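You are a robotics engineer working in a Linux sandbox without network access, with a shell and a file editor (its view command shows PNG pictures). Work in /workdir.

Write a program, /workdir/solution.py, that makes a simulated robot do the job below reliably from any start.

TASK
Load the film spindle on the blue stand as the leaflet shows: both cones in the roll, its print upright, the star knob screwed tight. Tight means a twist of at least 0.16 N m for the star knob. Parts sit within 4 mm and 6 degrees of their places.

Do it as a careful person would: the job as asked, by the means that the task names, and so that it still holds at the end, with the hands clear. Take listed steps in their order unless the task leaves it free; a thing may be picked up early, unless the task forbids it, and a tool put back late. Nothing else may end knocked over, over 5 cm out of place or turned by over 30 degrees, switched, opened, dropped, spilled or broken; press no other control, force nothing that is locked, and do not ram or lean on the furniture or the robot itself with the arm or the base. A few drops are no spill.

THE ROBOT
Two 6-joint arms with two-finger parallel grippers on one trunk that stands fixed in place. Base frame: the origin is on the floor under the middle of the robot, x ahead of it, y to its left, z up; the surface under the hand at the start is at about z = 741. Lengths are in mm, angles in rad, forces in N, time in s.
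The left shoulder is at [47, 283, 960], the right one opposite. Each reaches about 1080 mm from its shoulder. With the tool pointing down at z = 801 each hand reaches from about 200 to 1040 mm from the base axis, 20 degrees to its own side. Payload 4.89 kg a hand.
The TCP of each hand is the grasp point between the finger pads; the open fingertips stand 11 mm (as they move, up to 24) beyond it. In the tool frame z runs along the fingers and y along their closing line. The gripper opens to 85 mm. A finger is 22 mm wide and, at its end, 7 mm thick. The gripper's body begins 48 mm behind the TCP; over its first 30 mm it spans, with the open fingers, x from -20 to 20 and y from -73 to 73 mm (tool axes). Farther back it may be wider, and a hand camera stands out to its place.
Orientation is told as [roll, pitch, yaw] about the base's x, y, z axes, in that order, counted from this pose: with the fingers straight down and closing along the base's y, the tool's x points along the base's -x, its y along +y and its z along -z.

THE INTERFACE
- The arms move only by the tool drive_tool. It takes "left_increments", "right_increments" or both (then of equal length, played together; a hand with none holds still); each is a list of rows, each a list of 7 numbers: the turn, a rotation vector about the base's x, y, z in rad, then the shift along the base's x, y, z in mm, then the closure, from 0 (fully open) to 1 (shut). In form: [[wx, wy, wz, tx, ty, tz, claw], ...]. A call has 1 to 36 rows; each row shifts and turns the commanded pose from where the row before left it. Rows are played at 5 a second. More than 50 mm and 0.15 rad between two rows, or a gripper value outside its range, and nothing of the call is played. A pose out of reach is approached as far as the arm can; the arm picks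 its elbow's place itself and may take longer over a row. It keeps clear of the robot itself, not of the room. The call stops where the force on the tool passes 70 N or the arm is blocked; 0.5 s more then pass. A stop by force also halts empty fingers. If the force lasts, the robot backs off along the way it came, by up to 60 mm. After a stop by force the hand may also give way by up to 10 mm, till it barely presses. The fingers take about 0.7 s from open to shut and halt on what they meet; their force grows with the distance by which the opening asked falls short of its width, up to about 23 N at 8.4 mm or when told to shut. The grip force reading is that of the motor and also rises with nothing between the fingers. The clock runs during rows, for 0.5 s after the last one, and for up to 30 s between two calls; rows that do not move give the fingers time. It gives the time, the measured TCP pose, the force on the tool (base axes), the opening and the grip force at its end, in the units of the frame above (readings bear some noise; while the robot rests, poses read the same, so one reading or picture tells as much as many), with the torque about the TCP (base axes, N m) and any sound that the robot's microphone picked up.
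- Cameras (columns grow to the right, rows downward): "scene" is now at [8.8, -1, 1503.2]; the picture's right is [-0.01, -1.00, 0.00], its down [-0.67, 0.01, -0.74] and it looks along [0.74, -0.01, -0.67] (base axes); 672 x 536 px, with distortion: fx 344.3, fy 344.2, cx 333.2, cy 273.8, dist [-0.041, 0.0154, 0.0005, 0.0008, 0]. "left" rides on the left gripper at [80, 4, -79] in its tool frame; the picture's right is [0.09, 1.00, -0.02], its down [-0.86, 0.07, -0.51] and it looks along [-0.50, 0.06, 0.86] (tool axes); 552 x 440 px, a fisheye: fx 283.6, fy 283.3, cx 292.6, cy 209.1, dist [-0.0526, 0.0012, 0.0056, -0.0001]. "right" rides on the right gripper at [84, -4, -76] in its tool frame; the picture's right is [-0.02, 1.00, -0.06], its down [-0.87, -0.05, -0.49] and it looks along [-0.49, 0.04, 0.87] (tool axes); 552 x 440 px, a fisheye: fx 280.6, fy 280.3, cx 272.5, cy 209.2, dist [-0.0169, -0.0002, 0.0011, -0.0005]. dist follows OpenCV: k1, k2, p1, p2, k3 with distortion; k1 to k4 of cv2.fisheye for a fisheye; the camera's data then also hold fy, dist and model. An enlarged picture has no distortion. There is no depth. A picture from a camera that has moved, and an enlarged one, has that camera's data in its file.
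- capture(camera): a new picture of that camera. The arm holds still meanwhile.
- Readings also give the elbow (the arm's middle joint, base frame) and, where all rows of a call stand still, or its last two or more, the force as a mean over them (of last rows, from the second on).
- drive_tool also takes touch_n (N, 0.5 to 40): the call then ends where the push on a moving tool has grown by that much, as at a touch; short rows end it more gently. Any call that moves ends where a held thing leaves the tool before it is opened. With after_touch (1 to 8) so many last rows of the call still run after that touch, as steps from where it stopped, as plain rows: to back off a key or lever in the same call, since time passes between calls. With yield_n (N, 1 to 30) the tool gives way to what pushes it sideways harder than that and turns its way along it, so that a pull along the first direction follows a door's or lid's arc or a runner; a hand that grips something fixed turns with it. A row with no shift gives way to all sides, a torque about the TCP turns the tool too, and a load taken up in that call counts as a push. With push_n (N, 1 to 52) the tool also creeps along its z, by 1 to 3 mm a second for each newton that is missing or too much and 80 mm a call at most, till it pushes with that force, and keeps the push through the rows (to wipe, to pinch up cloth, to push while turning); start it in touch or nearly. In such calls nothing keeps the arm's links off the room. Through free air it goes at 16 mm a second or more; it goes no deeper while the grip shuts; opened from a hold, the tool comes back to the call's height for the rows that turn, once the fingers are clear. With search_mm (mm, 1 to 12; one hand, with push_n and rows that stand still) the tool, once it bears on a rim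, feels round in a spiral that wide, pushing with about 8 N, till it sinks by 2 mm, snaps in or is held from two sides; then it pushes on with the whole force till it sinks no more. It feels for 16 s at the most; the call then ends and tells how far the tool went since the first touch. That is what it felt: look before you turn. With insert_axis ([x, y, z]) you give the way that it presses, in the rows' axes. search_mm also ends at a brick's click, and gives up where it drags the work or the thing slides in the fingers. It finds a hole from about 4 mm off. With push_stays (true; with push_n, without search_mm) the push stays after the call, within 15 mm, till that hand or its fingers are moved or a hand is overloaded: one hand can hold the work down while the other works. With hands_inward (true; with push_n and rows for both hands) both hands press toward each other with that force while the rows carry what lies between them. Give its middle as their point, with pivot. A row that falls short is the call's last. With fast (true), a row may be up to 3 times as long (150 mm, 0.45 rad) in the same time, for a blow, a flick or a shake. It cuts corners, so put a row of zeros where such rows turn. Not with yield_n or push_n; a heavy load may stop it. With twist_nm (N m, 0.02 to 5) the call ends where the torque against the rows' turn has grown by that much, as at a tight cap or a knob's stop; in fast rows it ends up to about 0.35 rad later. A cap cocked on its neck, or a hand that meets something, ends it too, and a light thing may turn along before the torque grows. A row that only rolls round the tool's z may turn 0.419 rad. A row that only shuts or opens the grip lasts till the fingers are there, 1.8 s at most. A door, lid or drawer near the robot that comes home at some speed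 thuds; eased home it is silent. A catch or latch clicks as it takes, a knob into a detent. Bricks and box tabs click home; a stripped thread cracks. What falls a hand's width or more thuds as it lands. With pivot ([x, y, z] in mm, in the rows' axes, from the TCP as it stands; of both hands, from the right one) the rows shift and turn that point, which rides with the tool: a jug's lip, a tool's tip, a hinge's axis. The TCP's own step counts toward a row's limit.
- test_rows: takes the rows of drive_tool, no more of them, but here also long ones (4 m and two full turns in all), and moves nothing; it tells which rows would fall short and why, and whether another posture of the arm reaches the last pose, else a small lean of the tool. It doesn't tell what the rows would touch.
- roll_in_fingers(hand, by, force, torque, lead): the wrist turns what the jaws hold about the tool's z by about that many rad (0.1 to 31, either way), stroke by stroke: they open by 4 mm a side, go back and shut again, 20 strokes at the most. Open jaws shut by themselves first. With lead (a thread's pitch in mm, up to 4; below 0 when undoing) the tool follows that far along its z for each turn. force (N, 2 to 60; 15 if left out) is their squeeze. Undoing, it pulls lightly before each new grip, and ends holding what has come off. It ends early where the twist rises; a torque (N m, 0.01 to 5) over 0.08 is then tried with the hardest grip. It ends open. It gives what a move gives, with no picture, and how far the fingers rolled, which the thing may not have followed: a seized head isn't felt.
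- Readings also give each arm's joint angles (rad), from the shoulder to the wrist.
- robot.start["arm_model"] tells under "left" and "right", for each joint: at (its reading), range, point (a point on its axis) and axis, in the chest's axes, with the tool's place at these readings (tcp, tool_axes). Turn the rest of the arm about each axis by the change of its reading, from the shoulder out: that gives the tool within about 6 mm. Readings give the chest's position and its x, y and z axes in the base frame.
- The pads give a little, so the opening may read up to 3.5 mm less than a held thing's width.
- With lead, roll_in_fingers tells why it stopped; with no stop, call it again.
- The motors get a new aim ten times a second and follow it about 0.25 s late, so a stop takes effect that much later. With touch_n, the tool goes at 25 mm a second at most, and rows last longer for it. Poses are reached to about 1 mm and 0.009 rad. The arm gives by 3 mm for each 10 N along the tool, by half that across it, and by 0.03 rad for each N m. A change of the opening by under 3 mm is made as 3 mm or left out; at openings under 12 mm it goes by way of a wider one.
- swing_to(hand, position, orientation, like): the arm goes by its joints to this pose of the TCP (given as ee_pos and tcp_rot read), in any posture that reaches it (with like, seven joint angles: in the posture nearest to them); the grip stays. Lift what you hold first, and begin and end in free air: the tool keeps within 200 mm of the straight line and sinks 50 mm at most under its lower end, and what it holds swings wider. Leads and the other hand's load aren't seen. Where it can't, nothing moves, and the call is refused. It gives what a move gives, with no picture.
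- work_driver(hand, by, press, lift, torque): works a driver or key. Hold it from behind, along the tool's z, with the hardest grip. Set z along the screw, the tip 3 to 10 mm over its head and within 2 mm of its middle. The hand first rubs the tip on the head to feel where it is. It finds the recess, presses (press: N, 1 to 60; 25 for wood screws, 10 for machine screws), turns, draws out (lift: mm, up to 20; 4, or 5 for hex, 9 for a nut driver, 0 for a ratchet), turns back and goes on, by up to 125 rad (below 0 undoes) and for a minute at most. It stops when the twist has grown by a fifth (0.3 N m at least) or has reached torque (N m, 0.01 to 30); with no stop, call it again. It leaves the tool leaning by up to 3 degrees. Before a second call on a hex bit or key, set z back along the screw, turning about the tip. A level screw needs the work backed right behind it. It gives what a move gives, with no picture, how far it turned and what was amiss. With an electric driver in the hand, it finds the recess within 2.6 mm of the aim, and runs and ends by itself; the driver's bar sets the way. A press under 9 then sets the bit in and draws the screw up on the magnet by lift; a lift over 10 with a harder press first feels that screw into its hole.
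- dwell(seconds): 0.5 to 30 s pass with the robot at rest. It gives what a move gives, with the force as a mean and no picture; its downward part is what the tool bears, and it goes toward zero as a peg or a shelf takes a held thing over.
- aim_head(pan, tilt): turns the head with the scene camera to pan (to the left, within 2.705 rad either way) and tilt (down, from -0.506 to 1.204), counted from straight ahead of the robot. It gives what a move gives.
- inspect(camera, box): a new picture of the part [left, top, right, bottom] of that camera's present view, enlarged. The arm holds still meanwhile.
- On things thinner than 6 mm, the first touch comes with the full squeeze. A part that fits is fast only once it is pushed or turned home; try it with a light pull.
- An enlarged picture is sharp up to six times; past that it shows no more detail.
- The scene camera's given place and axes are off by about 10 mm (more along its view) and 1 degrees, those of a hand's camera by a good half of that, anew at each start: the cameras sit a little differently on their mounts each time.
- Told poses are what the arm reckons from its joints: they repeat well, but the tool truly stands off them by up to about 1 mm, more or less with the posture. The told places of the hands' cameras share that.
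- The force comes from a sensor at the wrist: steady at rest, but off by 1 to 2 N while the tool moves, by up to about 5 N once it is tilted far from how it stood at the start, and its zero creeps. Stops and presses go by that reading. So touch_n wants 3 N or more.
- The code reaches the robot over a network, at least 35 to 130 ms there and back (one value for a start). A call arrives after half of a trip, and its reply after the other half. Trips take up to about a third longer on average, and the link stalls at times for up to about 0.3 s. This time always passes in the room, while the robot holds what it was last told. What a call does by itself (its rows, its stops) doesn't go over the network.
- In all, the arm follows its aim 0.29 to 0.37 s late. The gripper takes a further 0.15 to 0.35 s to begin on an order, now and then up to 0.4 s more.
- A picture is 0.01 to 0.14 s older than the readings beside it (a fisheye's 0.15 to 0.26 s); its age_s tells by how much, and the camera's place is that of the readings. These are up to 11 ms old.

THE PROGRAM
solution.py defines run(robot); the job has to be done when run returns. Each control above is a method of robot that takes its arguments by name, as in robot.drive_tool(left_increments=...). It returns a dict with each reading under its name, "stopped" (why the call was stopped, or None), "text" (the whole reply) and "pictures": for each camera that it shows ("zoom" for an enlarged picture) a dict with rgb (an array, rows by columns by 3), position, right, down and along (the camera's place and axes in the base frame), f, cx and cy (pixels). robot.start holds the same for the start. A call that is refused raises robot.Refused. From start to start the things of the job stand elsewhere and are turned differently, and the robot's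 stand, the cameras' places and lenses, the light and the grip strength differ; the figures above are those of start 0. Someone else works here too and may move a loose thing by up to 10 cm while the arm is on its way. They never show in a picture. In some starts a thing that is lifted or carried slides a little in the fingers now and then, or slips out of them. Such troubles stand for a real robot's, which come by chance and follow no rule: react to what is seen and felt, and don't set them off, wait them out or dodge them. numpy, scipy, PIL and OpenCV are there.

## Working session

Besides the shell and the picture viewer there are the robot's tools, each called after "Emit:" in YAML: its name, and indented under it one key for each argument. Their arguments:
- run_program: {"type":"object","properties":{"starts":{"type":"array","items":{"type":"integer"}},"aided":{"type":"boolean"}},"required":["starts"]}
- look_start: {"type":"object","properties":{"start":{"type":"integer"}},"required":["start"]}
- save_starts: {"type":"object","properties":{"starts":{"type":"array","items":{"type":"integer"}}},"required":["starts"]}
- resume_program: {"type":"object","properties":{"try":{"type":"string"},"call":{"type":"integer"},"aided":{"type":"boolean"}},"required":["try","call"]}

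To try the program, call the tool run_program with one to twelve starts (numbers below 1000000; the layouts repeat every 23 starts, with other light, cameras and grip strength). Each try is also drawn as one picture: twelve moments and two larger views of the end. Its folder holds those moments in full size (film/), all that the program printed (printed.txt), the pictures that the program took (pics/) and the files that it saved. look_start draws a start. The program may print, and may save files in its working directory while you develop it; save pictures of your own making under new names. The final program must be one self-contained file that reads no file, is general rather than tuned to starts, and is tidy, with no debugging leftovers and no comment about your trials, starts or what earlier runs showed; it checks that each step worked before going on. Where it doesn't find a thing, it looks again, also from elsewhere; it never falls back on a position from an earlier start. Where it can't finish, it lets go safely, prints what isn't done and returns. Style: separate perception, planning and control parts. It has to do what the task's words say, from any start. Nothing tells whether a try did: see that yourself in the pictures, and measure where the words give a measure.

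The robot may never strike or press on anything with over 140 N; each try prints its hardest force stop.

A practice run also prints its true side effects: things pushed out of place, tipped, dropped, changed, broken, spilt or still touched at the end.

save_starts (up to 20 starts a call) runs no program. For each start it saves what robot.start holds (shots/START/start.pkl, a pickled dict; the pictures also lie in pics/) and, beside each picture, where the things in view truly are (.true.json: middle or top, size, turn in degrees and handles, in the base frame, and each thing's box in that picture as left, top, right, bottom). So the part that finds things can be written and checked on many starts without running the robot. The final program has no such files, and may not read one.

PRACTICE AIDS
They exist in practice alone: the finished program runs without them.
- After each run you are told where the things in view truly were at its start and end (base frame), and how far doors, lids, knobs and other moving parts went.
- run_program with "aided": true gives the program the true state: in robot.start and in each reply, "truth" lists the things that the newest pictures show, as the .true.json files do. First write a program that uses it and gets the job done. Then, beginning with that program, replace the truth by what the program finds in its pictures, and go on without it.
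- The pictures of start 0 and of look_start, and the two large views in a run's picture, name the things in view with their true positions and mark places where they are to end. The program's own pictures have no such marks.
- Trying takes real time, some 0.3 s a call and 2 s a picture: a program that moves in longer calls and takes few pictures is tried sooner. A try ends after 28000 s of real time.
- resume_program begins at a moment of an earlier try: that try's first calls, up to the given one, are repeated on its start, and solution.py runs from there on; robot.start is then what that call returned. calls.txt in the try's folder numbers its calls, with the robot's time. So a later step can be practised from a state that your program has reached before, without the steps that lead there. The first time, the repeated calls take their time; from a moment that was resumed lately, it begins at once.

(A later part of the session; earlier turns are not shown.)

Emit:
run_program:
  starts: [29,30,55,33,34,35,59,38,40,75,76,79]
  aided: true

```text
start 29: the program ran to its end; ended at 244 s after 127 calls; force stops 0; side effects: fs upper on the floor; fs pulley was dropped, not set down; fs roll was dropped, not set down; fs lower was dropped, not set down; fs upper was dropped, not set down; fs spindle was dropped, not set down; picture: runs/022_start29/film.png
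truly, at the start (base frame, mm): spindle middle [856.0, 94.0, 852.0], turned -78.0 degrees; brass pulley middle [654.0, 104.0, 747.0], turned 145.0 degrees; side plate middle [729.0, 358.0, 760.0], turned -20.0 degrees; printed film roll middle [904.0, -254.0, 803.0], turned -143.0 degrees; side plate middle [694.0, -397.0, 760.0], turned -84.0 degrees; red brake disc middle [701.0, -210.0, 745.0], turned -157.0 degrees; star knob middle [619.0, -198.0, 751.0], turned 174.0 degrees; loading stand middle [735.0, -22.0, 754.0], turned -147.0 degrees
truly, at the end (base frame, mm): 
the red disc is no longer where it was

start 30: the program ran to its end; ended at 329 s after 159 calls; force stops 0; side effects: fs spindle was dropped, not set down; fs roll was dropped, not set down; fs upper was dropped, not set down; fs lower was dropped, not set down; picture: runs/022_start30/film.png
truly, at the start (base frame, mm): spindle middle [937.0, 52.0, 850.0], turned 81.0 degrees; brass pulley middle [767.0, -208.0, 745.0], turned 171.0 degrees; side plate middle [727.0, 181.0, 758.0], turned 51.0 degrees; printed film roll middle [911.0, -264.0, 801.0], turned -28.0 degrees; side plate middle [720.0, -406.0, 758.0], turned -82.0 degrees; red brake disc middle [894.0, 194.0, 743.0], turned -102.0 degrees; star knob middle [633.0, -221.0, 750.0], turned -111.0 degrees
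truly, at the end (base frame, mm): spindle middle [947.0, -12.0, 749.0], turned 74.0 degrees; brass pulley middle [719.0, -294.0, 745.0], turned 172.0 degrees; side plate middle [868.0, -75.0, 769.0], turned 85.0 degrees; printed film roll middle [913.0, -389.0, 789.0], turned 97.0 degrees; side plate middle [901.0, -160.0, 766.0], turned -81.0 degrees; red brake disc middle [870.0, 203.0, 743.0], turned -100.0 degrees; star knob middle [688.0, 30.0, 750.0], turned -136.0 degrees
the brass pulley is no longer where it was

start 55: the program ran to its end; ended at 302 s after 152 calls; force stops 0; side effects: fs upper on the floor; fs knob on the floor; fs roll was dropped, not set down; fs pulley was dropped, not set down; fs lower was dropped, not set down; fs spindle was dropped, not set down; picture: runs/022_start55/film.png
truly, at the start (base frame, mm): spindle middle [750.0, 172.0, 850.0], turned -177.0 degrees; brass pulley middle [764.0, -208.0, 745.0], turned -125.0 degrees; side plate middle [804.0, 334.0, 757.0], turned 50.0 degrees; printed film roll middle [934.0, -254.0, 801.0], turned 117.0 degrees; side plate middle [729.0, -328.0, 757.0], turned -96.0 degrees; red brake disc middle [848.0, 107.0, 743.0], turned 55.0 degrees; star knob middle [693.0, -201.0, 749.0], turned 12.0 degrees; spindle holder middle [750.0, 172.0, 751.0], turned -90.0 degrees; loading stand middle [823.0, -57.0, 752.0], turned -49.0 degrees
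truly, at the end (base frame, mm): spindle middle [845.0, 168.0, 761.0], turned -149.0 degrees; brass pulley middle [784.0, -207.0, 745.0], turned -129.0 degrees; side plate middle [708.0, 298.0, 757.0], turned 70.0 degrees; printed film roll middle [683.0, -270.0, 789.0], turned 96.0 degrees; side plate middle [22.0, -865.0, 17.0], turned -116.0 degrees; red brake disc middle [858.0, 104.0, 743.0], turned 77.0 degrees; star knob middle [658.0, -104.0, 13.0], turned 100.0 degrees
the star knob is no longer where it was

start 33: the program ran to its end; ended at 325 s after 156 calls; force stops 0; side effects: fs upper on the floor; fs knob on the floor; fs pulley was dropped, not set down; fs spindle was dropped, not set down; fs lower was dropped, not set down; fs upper was dropped, not set down; picture: runs/022_start33/film.png
truly, at the start (base frame, mm): spindle middle [914.0, 293.0, 841.0], turned 64.0 degrees; brass pulley middle [726.0, 308.0, 737.0], turned 140.0 degrees; side plate middle [739.0, 487.0, 750.0], turned -132.0 degrees; printed film roll middle [921.0, 2.0, 792.0], turned 134.0 degrees; side plate middle [882.0, -195.0, 750.0], turned -80.0 degrees; red brake disc middle [604.0, 135.0, 735.0], turned -72.0 degrees; star knob middle [719.0, -38.0, 742.0], turned 147.0 degrees; spindle holder middle [914.0, 293.0, 744.0], turned -116.0 degrees; loading stand middle [809.0, 126.0, 745.0], turned -129.0 degrees
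truly, at the end (base frame, mm): spindle middle [868.0, 268.0, 741.0], turned 79.0 degrees; brass pulley middle [729.0, 317.0, 737.0], turned 118.0 degrees; side plate middle [746.0, 194.0, 755.0], turned -124.0 degrees; printed film roll middle [1018.0, 189.0, 780.0], turned 6.0 degrees; side plate middle [60.0, -355.0, 10.0], turned -40.0 degrees; red brake disc middle [856.0, 122.0, 745.0], turned -83.0 degrees; star knob middle [378.0, -302.0, 2.0], turned -138.0 degrees

start 34: the program ran to its end; ended at 313 s after 148 calls; force stops 0; side effects: fs pulley was dropped, not set down; fs lower was dropped, not set down; fs spindle was dropped, not set down; fs roll was dropped, not set down; picture: runs/022_start34/film.png
truly, at the start (base frame, mm): spindle middle [751.0, 301.0, 860.0], turned 70.0 degrees; brass pulley middle [653.0, 302.0, 752.0], turned -50.0 degrees; side plate middle [695.0, 490.0, 765.0], turned -41.0 degrees; printed film roll middle [964.0, -132.0, 809.0], turned 85.0 degrees; side plate middle [755.0, -263.0, 765.0], turned -126.0 degrees; red brake disc middle [630.0, -125.0, 750.0], turned -125.0 degrees; star knob middle [722.0, -57.0, 756.0], turned 140.0 degrees; spindle holder middle [751.0, 301.0, 758.0], turned -107.0 degrees
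truly, at the end (base frame, mm): spindle middle [868.0, 312.0, 769.0], turned 95.0 degrees; brass pulley middle [856.0, 138.0, 761.0], turned -40.0 degrees; side plate middle [803.0, -21.0, 768.0], turned -70.0 degrees; printed film roll middle [751.0, -114.0, 796.0], turned 99.0 degrees; side plate middle [773.0, -303.0, 765.0], turned -107.0 degrees; red brake disc middle [714.0, 77.0, 755.0], turned -76.0 degrees; star knob middle [696.0, -41.0, 766.0], turned -157.0 degrees
the star knob is no longer where it was
the upper plate is no longer where it was

start 35: the program ran to its end; ended at 333 s after 156 calls; force stops 0; side effects: fs lower was dropped, not set down; fs spindle was dropped, not set down; fs roll was dropped, not set down; picture: runs/022_start35/film.png
truly, at the start (base frame, mm): spindle middle [879.0, 249.0, 860.0], turned 26.0 degrees; brass pulley middle [768.0, 216.0, 755.0], turned 152.0 degrees; side plate middle [705.0, 401.0, 768.0], turned 116.0 degrees; printed film roll middle [901.0, -135.0, 811.0], turned -146.0 degrees; side plate middle [711.0, -140.0, 768.0], turned -96.0 degrees; red brake disc middle [989.0, -9.0, 753.0], turned 55.0 degrees; star knob middle [589.0, 25.0, 759.0], turned -96.0 degrees
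truly, at the end (base frame, mm): spindle middle [887.0, -205.0, 759.0], turned 107.0 degrees; brass pulley middle [768.0, 216.0, 755.0], turned 152.0 degrees; side plate middle [900.0, 13.0, 779.0], turned 88.0 degrees; printed film roll middle [833.0, -527.0, 798.0], turned -64.0 degrees; side plate middle [678.0, -127.0, 768.0], turned -119.0 degrees; red brake disc middle [818.0, -54.0, 762.0], turned 52.0 degrees; star knob middle [642.0, 244.0, 759.0], turned -98.0 degrees
the fingers met something on their way down to the brass pulley
the upper plate is no longer where it was

start 59: the program ran to its end; ended at 288 s after 140 calls; force stops 1, the hardest at 76 N; side effects: fs upper on the floor; fs upper was dropped, not set down; fs roll was dropped, not set down; fs spindle was dropped, not set down; picture: runs/022_start59/film.png
truly, at the start (base frame, mm): spindle middle [934.0, 165.0, 849.0], turned -101.0 degrees; brass pulley middle [761.0, 233.0, 745.0], turned -120.0 degrees; side plate middle [675.0, 352.0, 757.0], turned -165.0 degrees; printed film roll middle [922.0, -125.0, 800.0], turned 146.0 degrees; side plate middle [694.0, -323.0, 757.0], turned -96.0 degrees; red brake disc middle [800.0, -124.0, 743.0], turned 178.0 degrees; star knob middle [695.0, -126.0, 749.0], turned -96.0 degrees; loading stand middle [707.0, 67.0, 752.0], turned -120.0 degrees; spindle holder middle [934.0, 165.0, 751.0], turned -97.0 degrees
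truly, at the end (base frame, mm): spindle middle [969.0, 125.0, 770.0], turned -137.0 degrees; brass pulley middle [763.0, 231.0, 745.0], turned -120.0 degrees; side plate middle [603.0, 482.0, 757.0], turned -170.0 degrees; printed film roll middle [744.0, 317.0, 789.0], turned 152.0 degrees; side plate middle [358.0, -731.0, 17.0], turned -6.0 degrees; red brake disc middle [798.0, -125.0, 743.0], turned 174.0 degrees; star knob middle [573.0, -313.0, 759.0], turned -95.0 degrees
the lower plate is no longer where it was
the left arm did not get where it should (stopped in row 10 (left hand): the force on the tool passed its limit at 76 N (the readings are from after the stop); the commanded pose is now the measured one)

start 38: the program ran to its end; ended at 326 s after 162 calls; force stops 0; side effects: fs brake on the floor; fs roll was dropped, not set down; fs spindle was dropped, not set down; fs pulley was dropped, not set down; fs upper was dropped, not set down; picture: runs/022_start38/film.png
truly, at the start (base frame, mm): spindle middle [878.0, 215.0, 840.0], turned -101.0 degrees; brass pulley middle [987.0, 11.0, 738.0], turned -6.0 degrees; side plate middle [840.0, 413.0, 751.0], turned -118.0 degrees; printed film roll middle [905.0, -228.0, 793.0], turned 160.0 degrees; side plate middle [717.0, -331.0, 751.0], turned -61.0 degrees; red brake disc middle [600.0, 165.0, 736.0], turned -77.0 degrees; star knob middle [597.0, -164.0, 743.0], turned -26.0 degrees; spindle holder middle [878.0, 215.0, 745.0], turned -100.0 degrees; loading stand middle [739.0, -11.0, 746.0], turned -67.0 degrees
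truly, at the end (base frame, mm): spindle middle [961.0, 188.0, 755.0], turned -110.0 degrees; brass pulley middle [680.0, 26.0, 747.0], turned -12.0 degrees; side plate middle [839.0, 406.0, 751.0], turned -118.0 degrees; printed film roll middle [753.0, -205.0, 793.0], turned 163.0 degrees; side plate middle [604.0, -336.0, 751.0], turned -118.0 degrees; red brake disc middle [206.0, 254.0, -4.0], turned -79.0 degrees; star knob middle [678.0, -217.0, 743.0], turned -102.0 degrees
the side plate slipped out of the fingers

start 40: the program ran to its end; ended at 323 s after 164 calls; force stops 0; side effects: fs pulley was dropped, not set down; fs upper was dropped, not set down; fs lower was dropped, not set down; fs spindle was dropped, not set down; picture: runs/022_start40/film.png
truly, at the start (base frame, mm): spindle middle [923.0, 127.0, 846.0], turned 82.0 degrees; brass pulley middle [685.0, 115.0, 739.0], turned -128.0 degrees; side plate middle [645.0, 289.0, 752.0], turned -119.0 degrees; printed film roll middle [876.0, -329.0, 796.0], turned -51.0 degrees; side plate middle [687.0, -318.0, 752.0], turned -120.0 degrees; red brake disc middle [577.0, -9.0, 737.0], turned -97.0 degrees; star knob middle [909.0, -132.0, 744.0], turned 103.0 degrees; loading stand middle [780.0, -20.0, 747.0], turned -107.0 degrees
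truly, at the end (base frame, mm): spindle middle [825.0, 23.0, 751.0], turned -99.0 degrees; brass pulley middle [708.0, 114.0, 739.0], turned -113.0 degrees; side plate middle [572.0, 288.0, 752.0], turned -105.0 degrees; printed film roll middle [878.0, -336.0, 796.0], turned -53.0 degrees; side plate middle [602.0, -406.0, 752.0], turned -171.0 degrees; red brake disc middle [577.0, -8.0, 737.0], turned -127.0 degrees; star knob middle [657.0, -239.0, 753.0], turned 73.0 degrees
the red disc slipped out of the fingers

start 75: the program ran to its end; ended at 245 s after 130 calls; force stops 0; side effects: fs upper on the floor; fs roll was dropped, not set down; fs lower was dropped, not set down; fs upper was dropped, not set down; fs spindle was dropped, not set down; picture: runs/022_start75/film.png
truly, at the start (base frame, mm): spindle middle [856.0, 94.0, 852.0], turned -78.0 degrees; brass pulley middle [654.0, 104.0, 747.0], turned 145.0 degrees; side plate middle [729.0, 358.0, 760.0], turned -20.0 degrees; printed film roll middle [904.0, -254.0, 803.0], turned -143.0 degrees; side plate middle [694.0, -397.0, 760.0], turned -84.0 degrees; red brake disc middle [701.0, -210.0, 745.0], turned -157.0 degrees; star knob middle [619.0, -198.0, 751.0], turned 174.0 degrees; spindle holder middle [856.0, 94.0, 753.0], turned -76.0 degrees; loading stand middle [735.0, -22.0, 754.0], turned -147.0 degrees
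truly, at the end (base frame, mm): 
the fingers did not get the brass pulley
the fingers met something on their way down to the red disc

start 76: the program ran to its end; ended at 246 s after 135 calls; force stops 0; side effects: fs upper on the floor; fs pulley was dropped, not set down; fs roll was dropped, not set down; fs spindle was dropped, not set down; fs upper was dropped, not set down; picture: runs/022_start76/film.png
truly, at the start (base frame, mm): spindle middle [937.0, 52.0, 850.0], turned 81.0 degrees; brass pulley middle [767.0, -208.0, 745.0], turned 171.0 degrees; side plate middle [727.0, 181.0, 758.0], turned 51.0 degrees; printed film roll middle [911.0, -264.0, 801.0], turned -28.0 degrees; side plate middle [720.0, -406.0, 758.0], turned -82.0 degrees; red brake disc middle [894.0, 194.0, 743.0], turned -102.0 degrees; star knob middle [633.0, -221.0, 750.0], turned -111.0 degrees; loading stand middle [803.0, -69.0, 753.0], turned -97.0 degrees; spindle holder middle [937.0, 52.0, 752.0], turned -99.0 degrees
truly, at the end (base frame, mm): 
the side plate slipped out of the fingers

start 79: the program ran to its end; ended at 255 s after 136 calls; force stops 0; side effects: fs knob on the floor; fs lower was dropped, not set down; fs spindle was dropped, not set down; fs pulley was dropped, not set down; fs roll was dropped, not set down; fs upper was dropped, not set down; picture: runs/022_start79/film.png
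truly, at the start (base frame, mm): spindle middle [914.0, 293.0, 841.0], turned 64.0 degrees; brass pulley middle [726.0, 308.0, 737.0], turned 140.0 degrees; side plate middle [739.0, 487.0, 750.0], turned -132.0 degrees; printed film roll middle [921.0, 2.0, 792.0], turned 134.0 degrees; side plate middle [882.0, -195.0, 750.0], turned -80.0 degrees; red brake disc middle [604.0, 135.0, 735.0], turned -72.0 degrees; star knob middle [719.0, -38.0, 742.0], turned 147.0 degrees
truly, at the end (base frame, mm):
```

```bash
cd /workdir && ls && cat build.sh && wc -l src/* && cat src/10_geometry.py src/20_fit.py
```

```text
__pycache__
build.sh
dev
exp
my
pics
runs
shots
solution.py
src
start0
tools
#!/bin/bash
cd /workdir; cat src/*.py "$@" > solution.py; python3 -m py_compile solution.py && wc -l solution.py
  287 src/10_geometry.py
  141 src/20_fit.py
  143 src/22_find.py
   21 src/24_calib.py
   38 src/26_bench.py
  187 src/30_plan.py
  143 src/40_control.py
  390 src/50_job.py
 1350 total
"""Loads the film spindle on the blue stand in the leaflet's order.

Geometry    frames, and the shapes of the parts and of the hand
Perception  finds things by colour and measures them by fitting their edges
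Planning    chooses arms, grasps and heights that are in reach and clear
Control     moves the arms, and runs and checks the steps of the job

Lengths are in mm, angles in rad, forces in N and torques in N m.
"""
from collections import namedtuple
from dataclasses import dataclass, replace
from functools import lru_cache
from itertools import product, takewhile

import cv2
import numpy as np
from scipy.optimize import least_squares
from scipy.spatial.transform import Rotation

# =============================================================================
# Geometry
# =============================================================================

DEG = np.pi / 180
X, Y, UP = np.eye(3)
FINGERS_DOWN = np.diag([-1.0, 1.0, -1.0])


def turn(vector):
    return Rotation.from_rotvec(vector).as_matrix()


def turn_between(start, end):
    return Rotation.from_matrix(end @ start.T).as_rotvec()


def norm(vectors):
    return np.linalg.norm(vectors, axis=-1)


def unit(vectors):
    return vectors / (norm(vectors)[..., None] + 1e-12)


def wrap(angle, period=2 * np.pi):
    return (angle + period / 2) % period - period / 2


def bearing(vector):
    return np.arctan2(vector[..., 1], vector[..., 0])


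def ramp(value, zero, one):
    return np.clip((value - zero) / (one - zero), 0, 1)


def attitude(azimuth, lean=0.0):
    """The tool's axes with the fingers leaning from straight down toward azimuth."""
    return turn(UP * azimuth) @ turn(-Y * lean) @ FINGERS_DOWN


class Pose:
    """A rigid frame: its axes (the columns of rot) and its origin."""

    def __init__(self, rot=np.eye(3), pos=(0, 0, 0)):
        self.rot, self.pos = rot, np.array(pos, float)

    @staticmethod
    def of(shift_and_turn):
        return Pose(turn(shift_and_turn[3:6]), shift_and_turn[:3])

    def __matmul__(self, other):
        return Pose(self.rot @ other.rot, self.apply(other.pos))

    def inverse(self):
        return Pose(self.rot.T, -self.pos @ self.rot)

    def apply(self, points):
        return np.asarray(points) @ self.rot.T + self.pos

    def local(self, points):
        return (points - self.pos) @ self.rot

    def shifted(self, shift):
        return Pose(self.rot, self.pos + shift)

    def at_height(self, z):
        return Pose(self.rot, (*self.pos[:2], z))

    def turned(self, vector, about):
        rot = turn(vector)
        return Pose(rot @ self.rot, about + rot @ (self.pos - about))

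    def toward(self, other, share):
        rot = turn(turn_between(self.rot, other.rot) * share) @ self.rot
        return Pose(rot, self.pos + (other.pos - self.pos) * share)


def circle(angle):
    return np.ones_like(angle)


def star(angle):
    return 1 + 0.115 * np.cos(6 * angle)


def square(corner):
    """The outline of a square of half side 1 with rounded corners."""
    def outline(angle):
        off, flat = np.abs(wrap(angle, np.pi / 2)), 1 - corner
        middle = flat * (np.cos(off) + np.sin(off))
        arc = middle + np.sqrt(np.maximum(middle ** 2 - 2 * flat ** 2 + corner ** 2, 0))
        return np.where(np.tan(off) <= flat, 1 / np.cos(off), arc)
    return outline


SHARP_SQUARE = square(0.0)


class Layer(namedtuple("Layer", "z0 z1 r0 r1 outline", defaults=[circle])):
    """A slice of a shape between two heights, with its radius at each."""

    def rim(self, z, angle):
        z, angle = np.broadcast_arrays(z, angle)
        radius = np.interp(z, self[:2], self[2:4]) * self.outline(angle)
        return np.stack([radius * np.cos(angle), radius * np.sin(angle), z], -1)

    def outside(self, points):
        """How far points lie outside the layer's wall."""
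        return norm(points[..., :2]) - norm(self.rim(points[..., 2], bearing(points))[..., :2])


class Shape:
    """Layers round the z axis, the way up in which the part is fitted, and a bore."""

    def __init__(self, name, layers, bore=None, period=None):
        self.name, self.period = name, period
        self.layers = [Layer(*layer) for layer in layers]
        self.bore = bore and Layer(*bore)
        self.height = self.layers[-1].z1
        self.radius = max(max(layer.r0, layer.r1) for layer in self.layers)

    def hides(self, points, eye, slack=0.3):
        rays, hidden = eye - points + 1e-9, np.zeros(len(points), bool)
        nearest = -np.sum(points[:, :2] * rays[:, :2], 1) / norm(rays[:, :2]) ** 2
        for layer in self.layers:
            ends = (np.array([[layer.z0 + slack], [layer.z1 - slack]]) - points[:, 2]) / rays[:, 2]
            first, last = np.sort(ends, 0).clip(0, 1)
            probes = points + np.stack([first, nearest.clip(first, last), last])[..., None] * rays
            solid = (last > first) & (layer.outside(probes) < -slack).any(0)
            if self.bore:
                solid &= (self.bore.outside(probes) > slack).any(0)
            hidden |= solid
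        return hidden

    def edges(self, eye):
        """Points on the edges that show from eye, and the edges' directions there."""
        points, ahead, rings = [], [], set()
        around = np.arange(0, 360, 1.0) * DEG
        for layer in self.layers + ([self.bore] if self.bore else []):
            for z, radius in ((layer.z0, layer.r0), (layer.z1, layer.r1)):
                if (z, radius) not in rings:
                    rings.add((z, radius))
                    angles = np.linspace(0, 2 * np.pi, int(18 * radius ** 0.5), endpoint=False) + 0.03
                    points.append(layer.rim(z, angles))
                    ahead.append(layer.rim(z, angles + 0.005))
            if layer is not self.bore and layer.z1 - layer.z0 > 4:
                sides = wrap(bearing(layer.rim(layer.z0, around) - eye) - bearing(-eye))
                uprights = around[45::90] if layer.outline is SHARP_SQUARE else around[[sides.argmin(), sides.argmax()]]
                heights = np.linspace(layer.z0, layer.z1, int(3.5 * (layer.z1 - layer.z0) ** 0.5))[1:-1]
                points += [layer.rim(heights, angle) for angle in uprights]
                ahead += [layer.rim(heights + 0.1, angle) for angle in uprights]
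        points, ahead = np.vstack(points), np.vstack(ahead)
        shown = ~self.hides(points, eye)
        return points[shown], unit(ahead - points)[shown]


STAND = Shape("stand", [(0, 9, 76, 76, square(0.16)), (9, 27, 23, 23)],
              bore=(9, 27, 6.6, 6.6, SHARP_SQUARE), period=90 * DEG)
HOLDER = Shape("holder", [(0, 25, 38, 38, square(0.16))], period=90 * DEG)
SPINDLE = Shape("spindle", [(0, 18, 6, 6, SHARP_SQUARE), (18, 23, 12.5, 12.5), (23, 187, 6.65, 6.65),
                            (187, 189.3, 6.65, 4.4), (189.3, 205, 4.4, 4.4), (205, 207, 4.4, 3.5)],
                period=90 * DEG)
PULLEY = Shape("brass pulley", [(0, 2, 25.5, 25.5), (2, 5.65, 25.5, 22), (5.65, 9.3, 22, 25.5),
                                (9.3, 11.3, 25.5, 25.5)], bore=(0, 11.3, 7.5, 7.5))
PLATE = Shape("side plate", [(0, 11, 23.75, 23.75), (11, 20.5, 23.75, 32.75), (20.5, 23.7, 32.75, 32.75),
                             (23.7, 27.3, 64.5, 64.5), (27.3, 37, 19.75, 19.75)], bore=(0, 37, 7.5, 7.5))
ROLL = Shape("film roll", [(0, 124, 50, 50)], bore=(0, 124, 36.3, 36.3))
DISC = Shape("red disc", [(0, 7.6, 21, 21)], bore=(0, 7.6, 7.5, 7.5))
KNOB = Shape("star knob", [(0, 9.3, 9.65, 9.65), (9.3, 21, 19.9, 19.9, star)],
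             bore=(0, 21, 5.2, 5.2), period=60 * DEG)
LEAFLET = Shape("leaflet", [(0, 300, 270, 205, SHARP_SQUARE)])


@dataclass(frozen=True, eq=False)
class Thing:
    """A shape at a place, at some scale; support is the share of its edges that were seen."""
    shape: Shape
    pose: Pose
    scale: float = 1.0
    support: float = 0.0

    def on_axis(self, height):
        return self.pose.apply(UP * height * self.scale)

    @property
    def axis(self):
        return self.pose.rot[:, 2]

    @property
    def yaw(self):
        return bearing(self.pose.rot[:, 0])

    @property
    def middle(self):
        return self.on_axis(self.shape.height / 2)

    @property
    def bottom(self):
        return self.on_axis(0 if self.axis[2] > 0 else self.shape.height)

    @property
    def top(self):
        return 2 * self.middle - self.bottom

    def hides(self, points, eye):
        return self.shape.hides(self.pose.local(points) / self.scale, self.pose.local(eye) / self.scale)

    def distance(self, points, far=60.0):
        """The least distance of any of the points, up to far."""
        local = self.pose.local(points) / self.scale
        local = local[(norm(local[:, :2]) < 1.42 * self.shape.radius + far)
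                      & (np.abs(local[:, 2] - self.shape.height / 2) < self.shape.height / 2 + far)]
        for layer in self.shape.layers if len(local) else ():
            beyond = np.maximum(layer.z0 - local[:, 2], local[:, 2] - layer.z1)
            far = min(far, np.hypot(layer.outside(local).clip(0), beyond.clip(0)).min())
        return far

    def edges(self, eye):
        points, directions = self.shape.edges(self.pose.local(eye) / self.scale)
        return self.pose.apply(points * self.scale), directions @ self.pose.rot.T


def standing(shape, foot, scale, yaw=0.0, inverted=False):
    """The shape standing on the point foot."""
    pose = Pose(turn(UP * yaw), foot)
    if inverted:
        pose = pose @ Pose(turn(X * np.pi), UP * shape.height * scale)
    return Thing(shape, pose, scale)


def fingertip_reach(opening):
    """How far the fingertips stand beyond the TCP: they swing on links."""
    return 24 - 57.15 + np.sqrt(57.15 ** 2 - ((opening - 12) / 2) ** 2)


class Hand(namedtuple("Hand", "pose opening")):
    """The gripper with its camera, as boxes in the tool frame."""

    def boxes(self):
        pad, tip = self.opening / 2, fingertip_reach(self.opening)
        finger = np.array([[(-11, pad, tip - 6), (11, pad + 7, tip)],
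                           [(-11, pad, tip - 40), (11, pad + 14, tip - 6)],
                           [(-18, pad, -48), (18, pad + 32, tip - 40)],
                           [(-20, 0, -95), (20, max(pad + 32, 64), -45)]])
        body = [[(-38, -38, -190), (38, 38, -90)],
                [(-55, -25, -120), (65, 25, -83)],
                [(65, -18, -115), (100, 18, -80)]]
        return np.sort(np.concatenate([finger, finger * (1, -1, 1), body]), axis=1)

    def points(self):
        return self.pose.apply(self.skin(round(self.opening)))

    @staticmethod
    @lru_cache(maxsize=None)
    def skin(opening):
        points = []
        for low, high in Hand(Pose(), opening).boxes():
            grid = np.array(list(product(*map(np.linspace, low, high, ((high - low) // 14 + 2).astype(int)))))
            points.append(grid[((grid == low) | (grid == high)).any(1)])
        return np.vstack(points)

    def hides(self, points, eye):
        points, eye = self.pose.local(points), self.pose.local(eye)
        boxes = self.boxes()[:8] + np.array([[-1.0], [1.0]]) * (2.0, -0.7, 2.0)
        ends = np.sort((boxes[:, :, None] - points) / (eye - points + 1e-9), axis=1)
        return (ends[:, 0].max(-1).clip(0, 1) < ends[:, 1].min(-1).clip(0, 1)).any(0)


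# =============================================================================
# Perception
# =============================================================================

class View:
    """A picture and its camera; error is how far the camera truly sits from its told place."""

    def __init__(self, picture, error=Pose()):
        self.picture = picture
        axes = np.column_stack([picture[name] for name in ("right", "down", "along")])
        self.told = Pose(Rotation.from_matrix(axes).as_matrix(), picture["position"])
        self.camera = self.told @ error
        self.size = np.array(picture["rgb"].shape[1::-1])
        self.slopes, self.maps = {}, None

    def project(self, points):
        lens, local = self.picture, self.camera.local(points)
        flat, depth = local[..., :2], np.maximum(local[..., 2:], 1.0)
        if lens.get("model") == "fisheye":
            angle = np.arctan2(norm(flat)[..., None], depth)
            flat = unit(flat) * angle * np.polyval([*lens["dist"][::-1], 1], angle ** 2)
        else:
            k1, k2 = lens.get("dist", (0, 0))[:2]
            flat = flat / depth
            flat = flat * np.polyval([k2, k1, 1], norm(flat)[..., None] ** 2)
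        return flat * (lens["f"], lens.get("fy", lens["f"])) + (lens["cx"], lens["cy"])

    def shows(self, points):
        pixels = self.project(points)
        return ((pixels > 3) & (pixels < self.size - 4)).all(-1)

    def pixel_size(self, point):
        return self.camera.local(point)[2] / self.picture["f"]

    def sample(self, image, points):
        """What an image of this view holds at a grid of points."""
        return cv2.remap(image, self.project(points).astype(np.float32), None, cv2.INTER_LINEAR)

    def edge_strength(self, pixels, normals, offsets, blur):
        """How clearly an edge runs across each normal at each offset; about 1 is faint."""
        blur = round(float(np.clip(blur, 0.9, 12)), 1)
        if blur not in self.slopes:
            smooth = cv2.GaussianBlur(np.sqrt(self.picture["rgb"].astype(np.float32) + 12), (0, 0), blur)
            slopes = [cv2.Sobel(smooth, -1, 1 - k, k, scale=blur / 8) for k in (0, 1)]
            grain = np.median(norm(slopes[0][::5, ::5]))
            self.slopes[blur] = [slope / max(3.5 * grain, 0.12) for slope in slopes]
        grid = (pixels[:, None] + offsets[:, None] * normals[:, None]).astype(np.float32)
        du, dv = (cv2.remap(slope, grid, None, cv2.INTER_LINEAR) for slope in self.slopes[blur])
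        nu, nv = normals.T[..., None, None]
        return np.maximum(norm(du * nu + dv * nv) - 1.5 * norm(dv * nu - du * nv), 0)


class EdgeFit:
    """Lays a thing's edges on those in a view.

    spread tells how unsure the guess is: shifts along and turns about the axes
    of frame, then the scale. The unknowns are counted in units of their spread.
    """

    def __init__(self, view, guess, frame, spread, blockers=()):
        self.view, self.guess, self.frame, self.blockers = view, guess, frame, blockers
        self.spread = np.diag(spread)[np.array(spread) > 0]
        self.unknowns = np.zeros(len(self.spread))
        self.pixel = view.pixel_size(guess.middle)

    def moved(self, points, unknowns):
        change = unknowns @ self.spread
        return (self.frame @ Pose.of(change)).apply(self.frame.local(points) * (1 + change[6]))

    def thing(self):
        change = self.unknowns @ self.spread
        pose = Pose(turn(self.frame.rot @ change[3:6]) @ self.guess.pose.rot,
                    self.moved(self.guess.pose.pos, self.unknowns))
        return replace(self.guess, pose=pose, scale=self.guess.scale * (1 + change[6]))

    def outline(self):
        """The edges' pixels, their normals, and how each unknown moves them along these."""
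        thing, eye = self.thing(), self.view.camera.pos
        points, directions = thing.edges(eye)
        shown = self.view.shows(points)
        for blocker in self.blockers:
            shown &= ~blocker.hides(points, eye)
        points, directions = points[shown], directions[shown]
        pixels = self.view.project(points)
        normals = unit(self.view.project(points + 0.1 * directions) - pixels)[:, ::-1] * (1, -1)
        guessed = self.guess.pose.apply(thing.pose.local(points) * self.guess.scale / thing.scale)
        rates = [np.sum((self.view.project(self.moved(guessed, self.unknowns + step)) - pixels) * normals, 1) / 0.01
                 for step in 0.01 * np.eye(len(self.unknowns))]
        return pixels, normals, np.array(rates).T

    def search(self, pixels, normals, rates, share):
        """Tries many changes at once, closing in on those that meet the most edges."""
        reach = max(2.5 * share * np.percentile(norm(rates), 90), 4)
        step = reach / 40
        strength = self.view.edge_strength(pixels, normals, np.arange(-50, 51) * step, step)
        merit = cv2.GaussianBlur(cv2.dilate(strength / (strength + 2), np.ones((1, 3))), (9, 1), 1.5)
        merit[:, [0, -1]] = 0
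        random, count = np.random.default_rng(0), len(self.unknowns)
        best = np.zeros((1, count))
        for width in (1.1, 0.3, 0.12, 0.05):
            tries = best[random.integers(len(best), size=1500)] + random.normal(0, width * share, (1500, count))
            tries = np.vstack([best, tries])
            places = np.rint(tries @ rates.T / step + 50).astype(int).clip(0, 100)
            scores = merit[np.arange(len(rates)), places].mean(1) - 0.003 * norm(self.unknowns + tries) ** 2
            best = tries[np.argsort(-scores)[:25]]
        self.unknowns = self.unknowns + best[0]

    def refine(self, pixels, normals, rates, reach):
        """Draws the edges onto the nearest clear ones; gives the share that then agree."""
        offsets = np.linspace(-2, 2, 41) * reach
        strength = self.view.edge_strength(pixels, normals, offsets, 0.2 / self.pixel)
        peak = (strength > np.roll(strength, 1, 1)) & (strength >= np.roll(strength, -1, 1)) & (strength > 0.8)
        peak[:, [0, -1]] = False
        liking = peak * np.sqrt(strength) * np.exp(-0.5 * (offsets / reach) ** 2)
        rows, chosen = np.arange(len(rates)), liking.argmax(1)
        gaps, trust = offsets[chosen], peak[rows, chosen] * ramp(strength[rows, chosen], 0.5, 2)
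        noise, step = max(0.5 / self.pixel, 1.5), np.zeros(len(self.unknowns))
        for _ in range(6):
            weights = trust / (1 + ((gaps - rates @ step) / (0.5 * reach)) ** 2) ** 2 / noise ** 2
            weighted = rates.T * weights
            step = np.linalg.solve(weighted @ rates + np.eye(len(step)), weighted @ gaps - self.unknowns)
        self.unknowns = self.unknowns + step
        return float(np.mean(trust * (np.abs(gaps - rates @ step) < reach)))

    def solve(self):
        support, fine = 0.0, max(0.5 / self.pixel, 0.9)
        stages = [(self.search, 1.0), (self.search, 0.3)] + [(self.refine, k * fine) for k in (2.5, 1.5, 1, 1)]
        for stage, width in stages:
            outline = self.outline()
            if len(outline[0]) < 25:
                return replace(self.guess, support=0.0)
            support = stage(*outline, width)
        return replace(self.thing(), support=support)


def fit_standing(view, guess, shift, height=0.0, tilt=0.0, yaw=3 * DEG, scale=0.0, blockers=()):
    """Measures a thing that stands about upright, given how unsure each figure is."""
    spread = [shift, shift, height, tilt, tilt, yaw if guess.shape.period else 0, scale]
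    return EdgeFit(view, guess, Pose(pos=guess.bottom), spread, blockers).solve()
```

```bash
cd /workdir && cat src/22_find.py src/24_calib.py src/26_bench.py
```

```text
def colour_maps(view, table_points):
    """For each colour of the job, how well each pixel matches it (0 to 1).

    The picture is first balanced on the green of the work top, seen at table_points.
    """
    smooth = cv2.GaussianBlur(view.picture["rgb"], (0, 0), 1.0).astype(np.float32) + 1
    columns, rows = view.project(table_points[view.shows(table_points)]).astype(int).T
    seen = smooth[rows, columns] if len(rows) else smooth.reshape(-1, 3)
    greenness = seen[:, 1] / seen[:, ::2].max(1)
    top = np.median(seen[greenness >= np.percentile(greenness, 50)], 0)
    hue, saturation, value = cv2.split(cv2.cvtColor(smooth / top * np.float32([0.83, 1, 0.85]), cv2.COLOR_RGB2HSV))

    def tint(middle, width, least):
        return ramp(np.abs(wrap(hue - middle, 360)), width + 10, width) * ramp(saturation, 0.7 * least, least)

    table = tint(127, 40, 0.12) * ramp(value, 0.25, 0.4) * ramp(value, 1.5, 1.35) * ramp(smooth.min(2), 240, 225)
    return {"table": table, "blue": tint(218, 26, 0.3) * ramp(value, 0.3, 0.5),
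            "red": tint(2, 23, 0.5), "yellow": tint(43, 23, 0.53), "wood": tint(30, 20, 0.22),
            "black": (1 - table) * ramp(value, 0.85, 0.7) * ramp(saturation, 0.55, 0.4),
            "white": (1 - table) * ramp(value, 0.85, 1.05) * ramp(saturation, 0.36, 0.26)}


class Ground:
    """A level grid over a region, on which pictures are seen as from straight above."""
    CELL = 2.0

    def __init__(self, corners):
        low, high = np.min(corners, 0), np.max(corners, 0)
        self.xy = np.stack(np.meshgrid(*(np.arange(low[k], high[k], self.CELL) for k in (0, 1))), -1)
        self.region = self.within(corners)

    def within(self, corners):
        cells = np.rint((np.asarray(corners)[:, :2] - self.xy[0, 0]) / self.CELL).astype(np.int32)
        return cv2.fillConvexPoly(np.zeros(self.xy.shape[:2], np.uint8), cv2.convexHull(cells), 1) > 0

    def points(self, z):
        return np.dstack([self.xy, np.full(self.xy.shape[:2], z)])

    def colour(self, views, name, z):
        points = self.points(z)
        for view in views:
            view.maps = view.maps or colour_maps(view, points[self.region][::7])
        return np.max([view.sample(view.maps[name], points) for view in views], 0)

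    def ring_mean(self, values, inner, outer):
        steps = np.arange(-(outer // self.CELL), outer // self.CELL + 1) * self.CELL
        radius = np.hypot(*np.meshgrid(steps, steps))
        ring = ((radius >= inner) & (radius <= outer)).astype(np.float32)
        return cv2.filter2D(values, -1, ring / ring.sum(), borderType=cv2.BORDER_CONSTANT)

    def largest_patch(self, mask):
        """The places on the border of the largest patch in mask, or None."""
        mask = cv2.morphologyEx((mask & self.region).astype(np.uint8), cv2.MORPH_OPEN, np.ones((3, 3)))
        borders = cv2.findContours(mask, cv2.RETR_EXTERNAL, cv2.CHAIN_APPROX_NONE)[0]
        if not borders:
            return None
        columns, rows = max(borders, key=cv2.contourArea)[:, 0].T
        return self.xy[rows, columns]


def find_table(view, z):
    """The corners of the work top ahead of the robot."""
    ground = Ground(list(product((300, 1300), (-900, 900))))
    border = ground.largest_patch(ground.colour([view], "table", z) > 0.5)
    return None if border is None else cv2.convexHull(border.astype(np.float32))[:, 0]


def find_leaflet(views, table, z):
    """The leaflet, as a block behind the edge on which it stands, or None."""
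    ground = Ground(table)
    paper = cv2.morphologyEx(ground.colour(views, "white", z), cv2.MORPH_CLOSE, np.ones((5, 5)))
    border = ground.largest_patch(paper > 0.4)
    if border is None or np.ptp(border[:, 1]) < 200:
        return None
    across = np.unique(border[:, 1])
    front = np.array([border[border[:, 1] == y, 0].min() for y in across])
    on_line = max((np.abs(front - front[k] - slope * (across - across[k])) < 5
                   for k in range(0, len(across), 5) for slope in np.arange(-0.6, 0.6, 0.02)), key=np.sum)
    line, middle = np.polyfit(across[on_line], front[on_line], 1), np.mean(np.percentile(across[on_line], (2, 98)))
    back = unit(np.array([1, -line[0], 0]))
    return standing(LEAFLET, (np.polyval(line, middle), middle, z) + back * LEAFLET.radius, 1.0, bearing(back))


# How a resting thing shows from above: its colour fills one ring, at that height, and not the other.
Look = namedtuple("Look", "shape inverted colour height filled empty")
LOOKS = [
    Look(STAND, False, "blue", 9, (0, 80), (105, 120)),
    Look(HOLDER, False, "wood", 15, (0, 42), (60, 72)),
    Look(ROLL, False, "white", 124, (38, 48), (0, 32)),
    Look(PLATE, False, "black", 26, (0, 64), (67, 78)),
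    Look(PLATE, True, "black", 12, (0, 64), (67, 78)),
    Look(PULLEY, False, "yellow", 6, (8, 26), (31, 40)),
    Look(DISC, False, "red", 4, (8, 21), (25, 33)),
    Look(KNOB, False, "yellow", 15, (6, 21), (29, 37)),
    Look(KNOB, True, "yellow", 6, (6, 21), (29, 37)),
]


def yaw_from_patch(shape, offsets, weights):
    """The turn of a square or a star, from where its colour reaches out."""
    if not shape.period:
        return 0.0
    order, angles = round(2 * np.pi / shape.period), np.arange(360) * DEG
    own = np.sum(max(shape.layers, key=lambda layer: layer.r0).outline(angles) * np.exp(1j * order * angles))
    near = np.abs(norm(offsets) / shape.radius - 1.1) < 0.35
    return np.angle(np.sum(weights[near] * np.exp(1j * order * bearing(offsets[near]))) / own) / order


def best_view(views, thing):
    return min(views, key=lambda view: norm(view.project(thing.middle) - view.size / 2))


def fit_spindle(view, holder, blockers=()):
    """The spindle as it stands in its holder, the foot square with it."""
    guess = standing(SPINDLE, holder.on_axis(HOLDER.height - SPINDLE.layers[0].z1), holder.scale, holder.yaw)
    return fit_standing(view, guess, 0.5, tilt=0.5 * DEG, yaw=0, blockers=[holder, *blockers])


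def find_things(views, ground, z, scale, looks=LOOKS, blockers=()):
    """The things that rest at height z within the ground's region, clearest first."""
    found = []
    for look in looks:
        colour = ground.colour(views, look.colour, z + look.height * scale)
        match = (ground.ring_mean(colour, *np.multiply(look.filled, scale))
                 - ground.ring_mean(colour, *np.multiply(look.empty, scale))) * ground.region
        for _ in range(4):
            if match.max() < 0.45:
                break
            foot = np.append(ground.xy[np.unravel_index(match.argmax(), match.shape)], z)
            offsets = ground.xy - foot[:2]
            guess = standing(look.shape, foot, scale, yaw_from_patch(look.shape, offsets, colour), look.inverted)
            thing = fit_standing(best_view(views, guess), guess, 3, tilt=0.5 * DEG, yaw=5 * DEG, scale=0.03, blockers=blockers)
            found.append((thing.support + 0.3 * match.max(), thing))
            match[norm(offsets) < 1.5 * look.shape.radius] = 0
    things = []
    for _, thing in sorted(found, key=lambda each: -each[0]):
        apart = (norm(thing.bottom - other.bottom) > 0.6 * (thing.shape.radius + other.shape.radius) for other in things)
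        if thing.support > 0.4 and all(apart):
            things.append(thing)
    spindles = [fit_spindle(best_view(views, thing), thing, blockers) for thing in things if thing.shape is HOLDER]
    return things + [spindle for spindle in spindles if spindle.support > 0.25]


def calibrate(sightings, guess):
    """A hand camera's mounting error and the stand, from sightings (view, stand as fitted in it)."""
    face = STAND.layers[0].z1

    def unpack(unknowns):
        shift, yaw, scale = unknowns[6:9], unknowns[9], unknowns[10]
        return Pose.of(unknowns), standing(STAND, guess.bottom + shift, guess.scale + scale, guess.yaw + yaw)

    def misfit(unknowns):
        error, stand = unpack(unknowns)
        terms = [unknowns / ([5] * 3 + [0.6 * DEG] * 3 + [30, 30, 15, 5 * DEG, 0.05])]
        for view, seen in sightings:
            camera = view.told @ error
            place = camera.apply(view.camera.local(seen.on_axis(face)) * stand.scale / seen.scale)
            axes = camera.rot @ view.camera.rot.T @ seen.pose.rot
            terms += [(place - stand.on_axis(face)) / 0.5, turn_between(stand.pose.rot, axes) / (0.25 * DEG)]
        return np.concatenate(terms)

    return unpack(least_squares(misfit, np.zeros(11), x_scale="jac", loss="soft_l1", f_scale=2).x)


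class Bench:
    """What is known of the table and the things on it."""

    def __init__(self):
        self.z, self.scale = 741.0, 1.0
        self.table = self.leaflet = self.stand = None
        self.loose, self.stack = [], []

    def things(self):
        return [thing for thing in [self.leaflet, self.stand] + self.loose + self.stack if thing]

    def travel_height(self, hang=0.0):
        """The TCP's height at which the fingers, and what hangs so far under them, pass over the spindle."""
        return self.z + (STAND.bore.z0 + SPINDLE.height + hang) * self.scale + 46

    def ground(self, around=None, reach=0.0):
        """The free table top, or its part within reach of a point."""
        ground = Ground(self.table if around is None else around[:2] + reach * np.array(list(product((-1, 1), repeat=2))))
        ground.region &= ground.within(self.table)
        if self.leaflet:
            ground.region &= LEAFLET.layers[0].outside(self.leaflet.pose.local(ground.points(self.z))) > 0
        return ground

    def each(self, shape):
        return [thing for thing in self.loose if thing.shape is shape]

    def note(self, seen):
        """Takes in things just seen, clearest first; those not seen are kept where they last were."""
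        for shape in {thing.shape for thing in seen}:
            count = (2 if shape is PLATE else 1) - sum(thing.shape is shape for thing in self.stack)
            new, old = [thing for thing in seen if thing.shape is shape][:count], self.each(shape)
            old.sort(key=lambda thing: -min((norm(thing.middle - other.middle) for other in new), default=0))
            self.loose = [thing for thing in self.loose if thing not in old] + (new + old)[:count]

    def forget(self, thing):
        self.loose = [other for other in self.loose if other is not thing]
```

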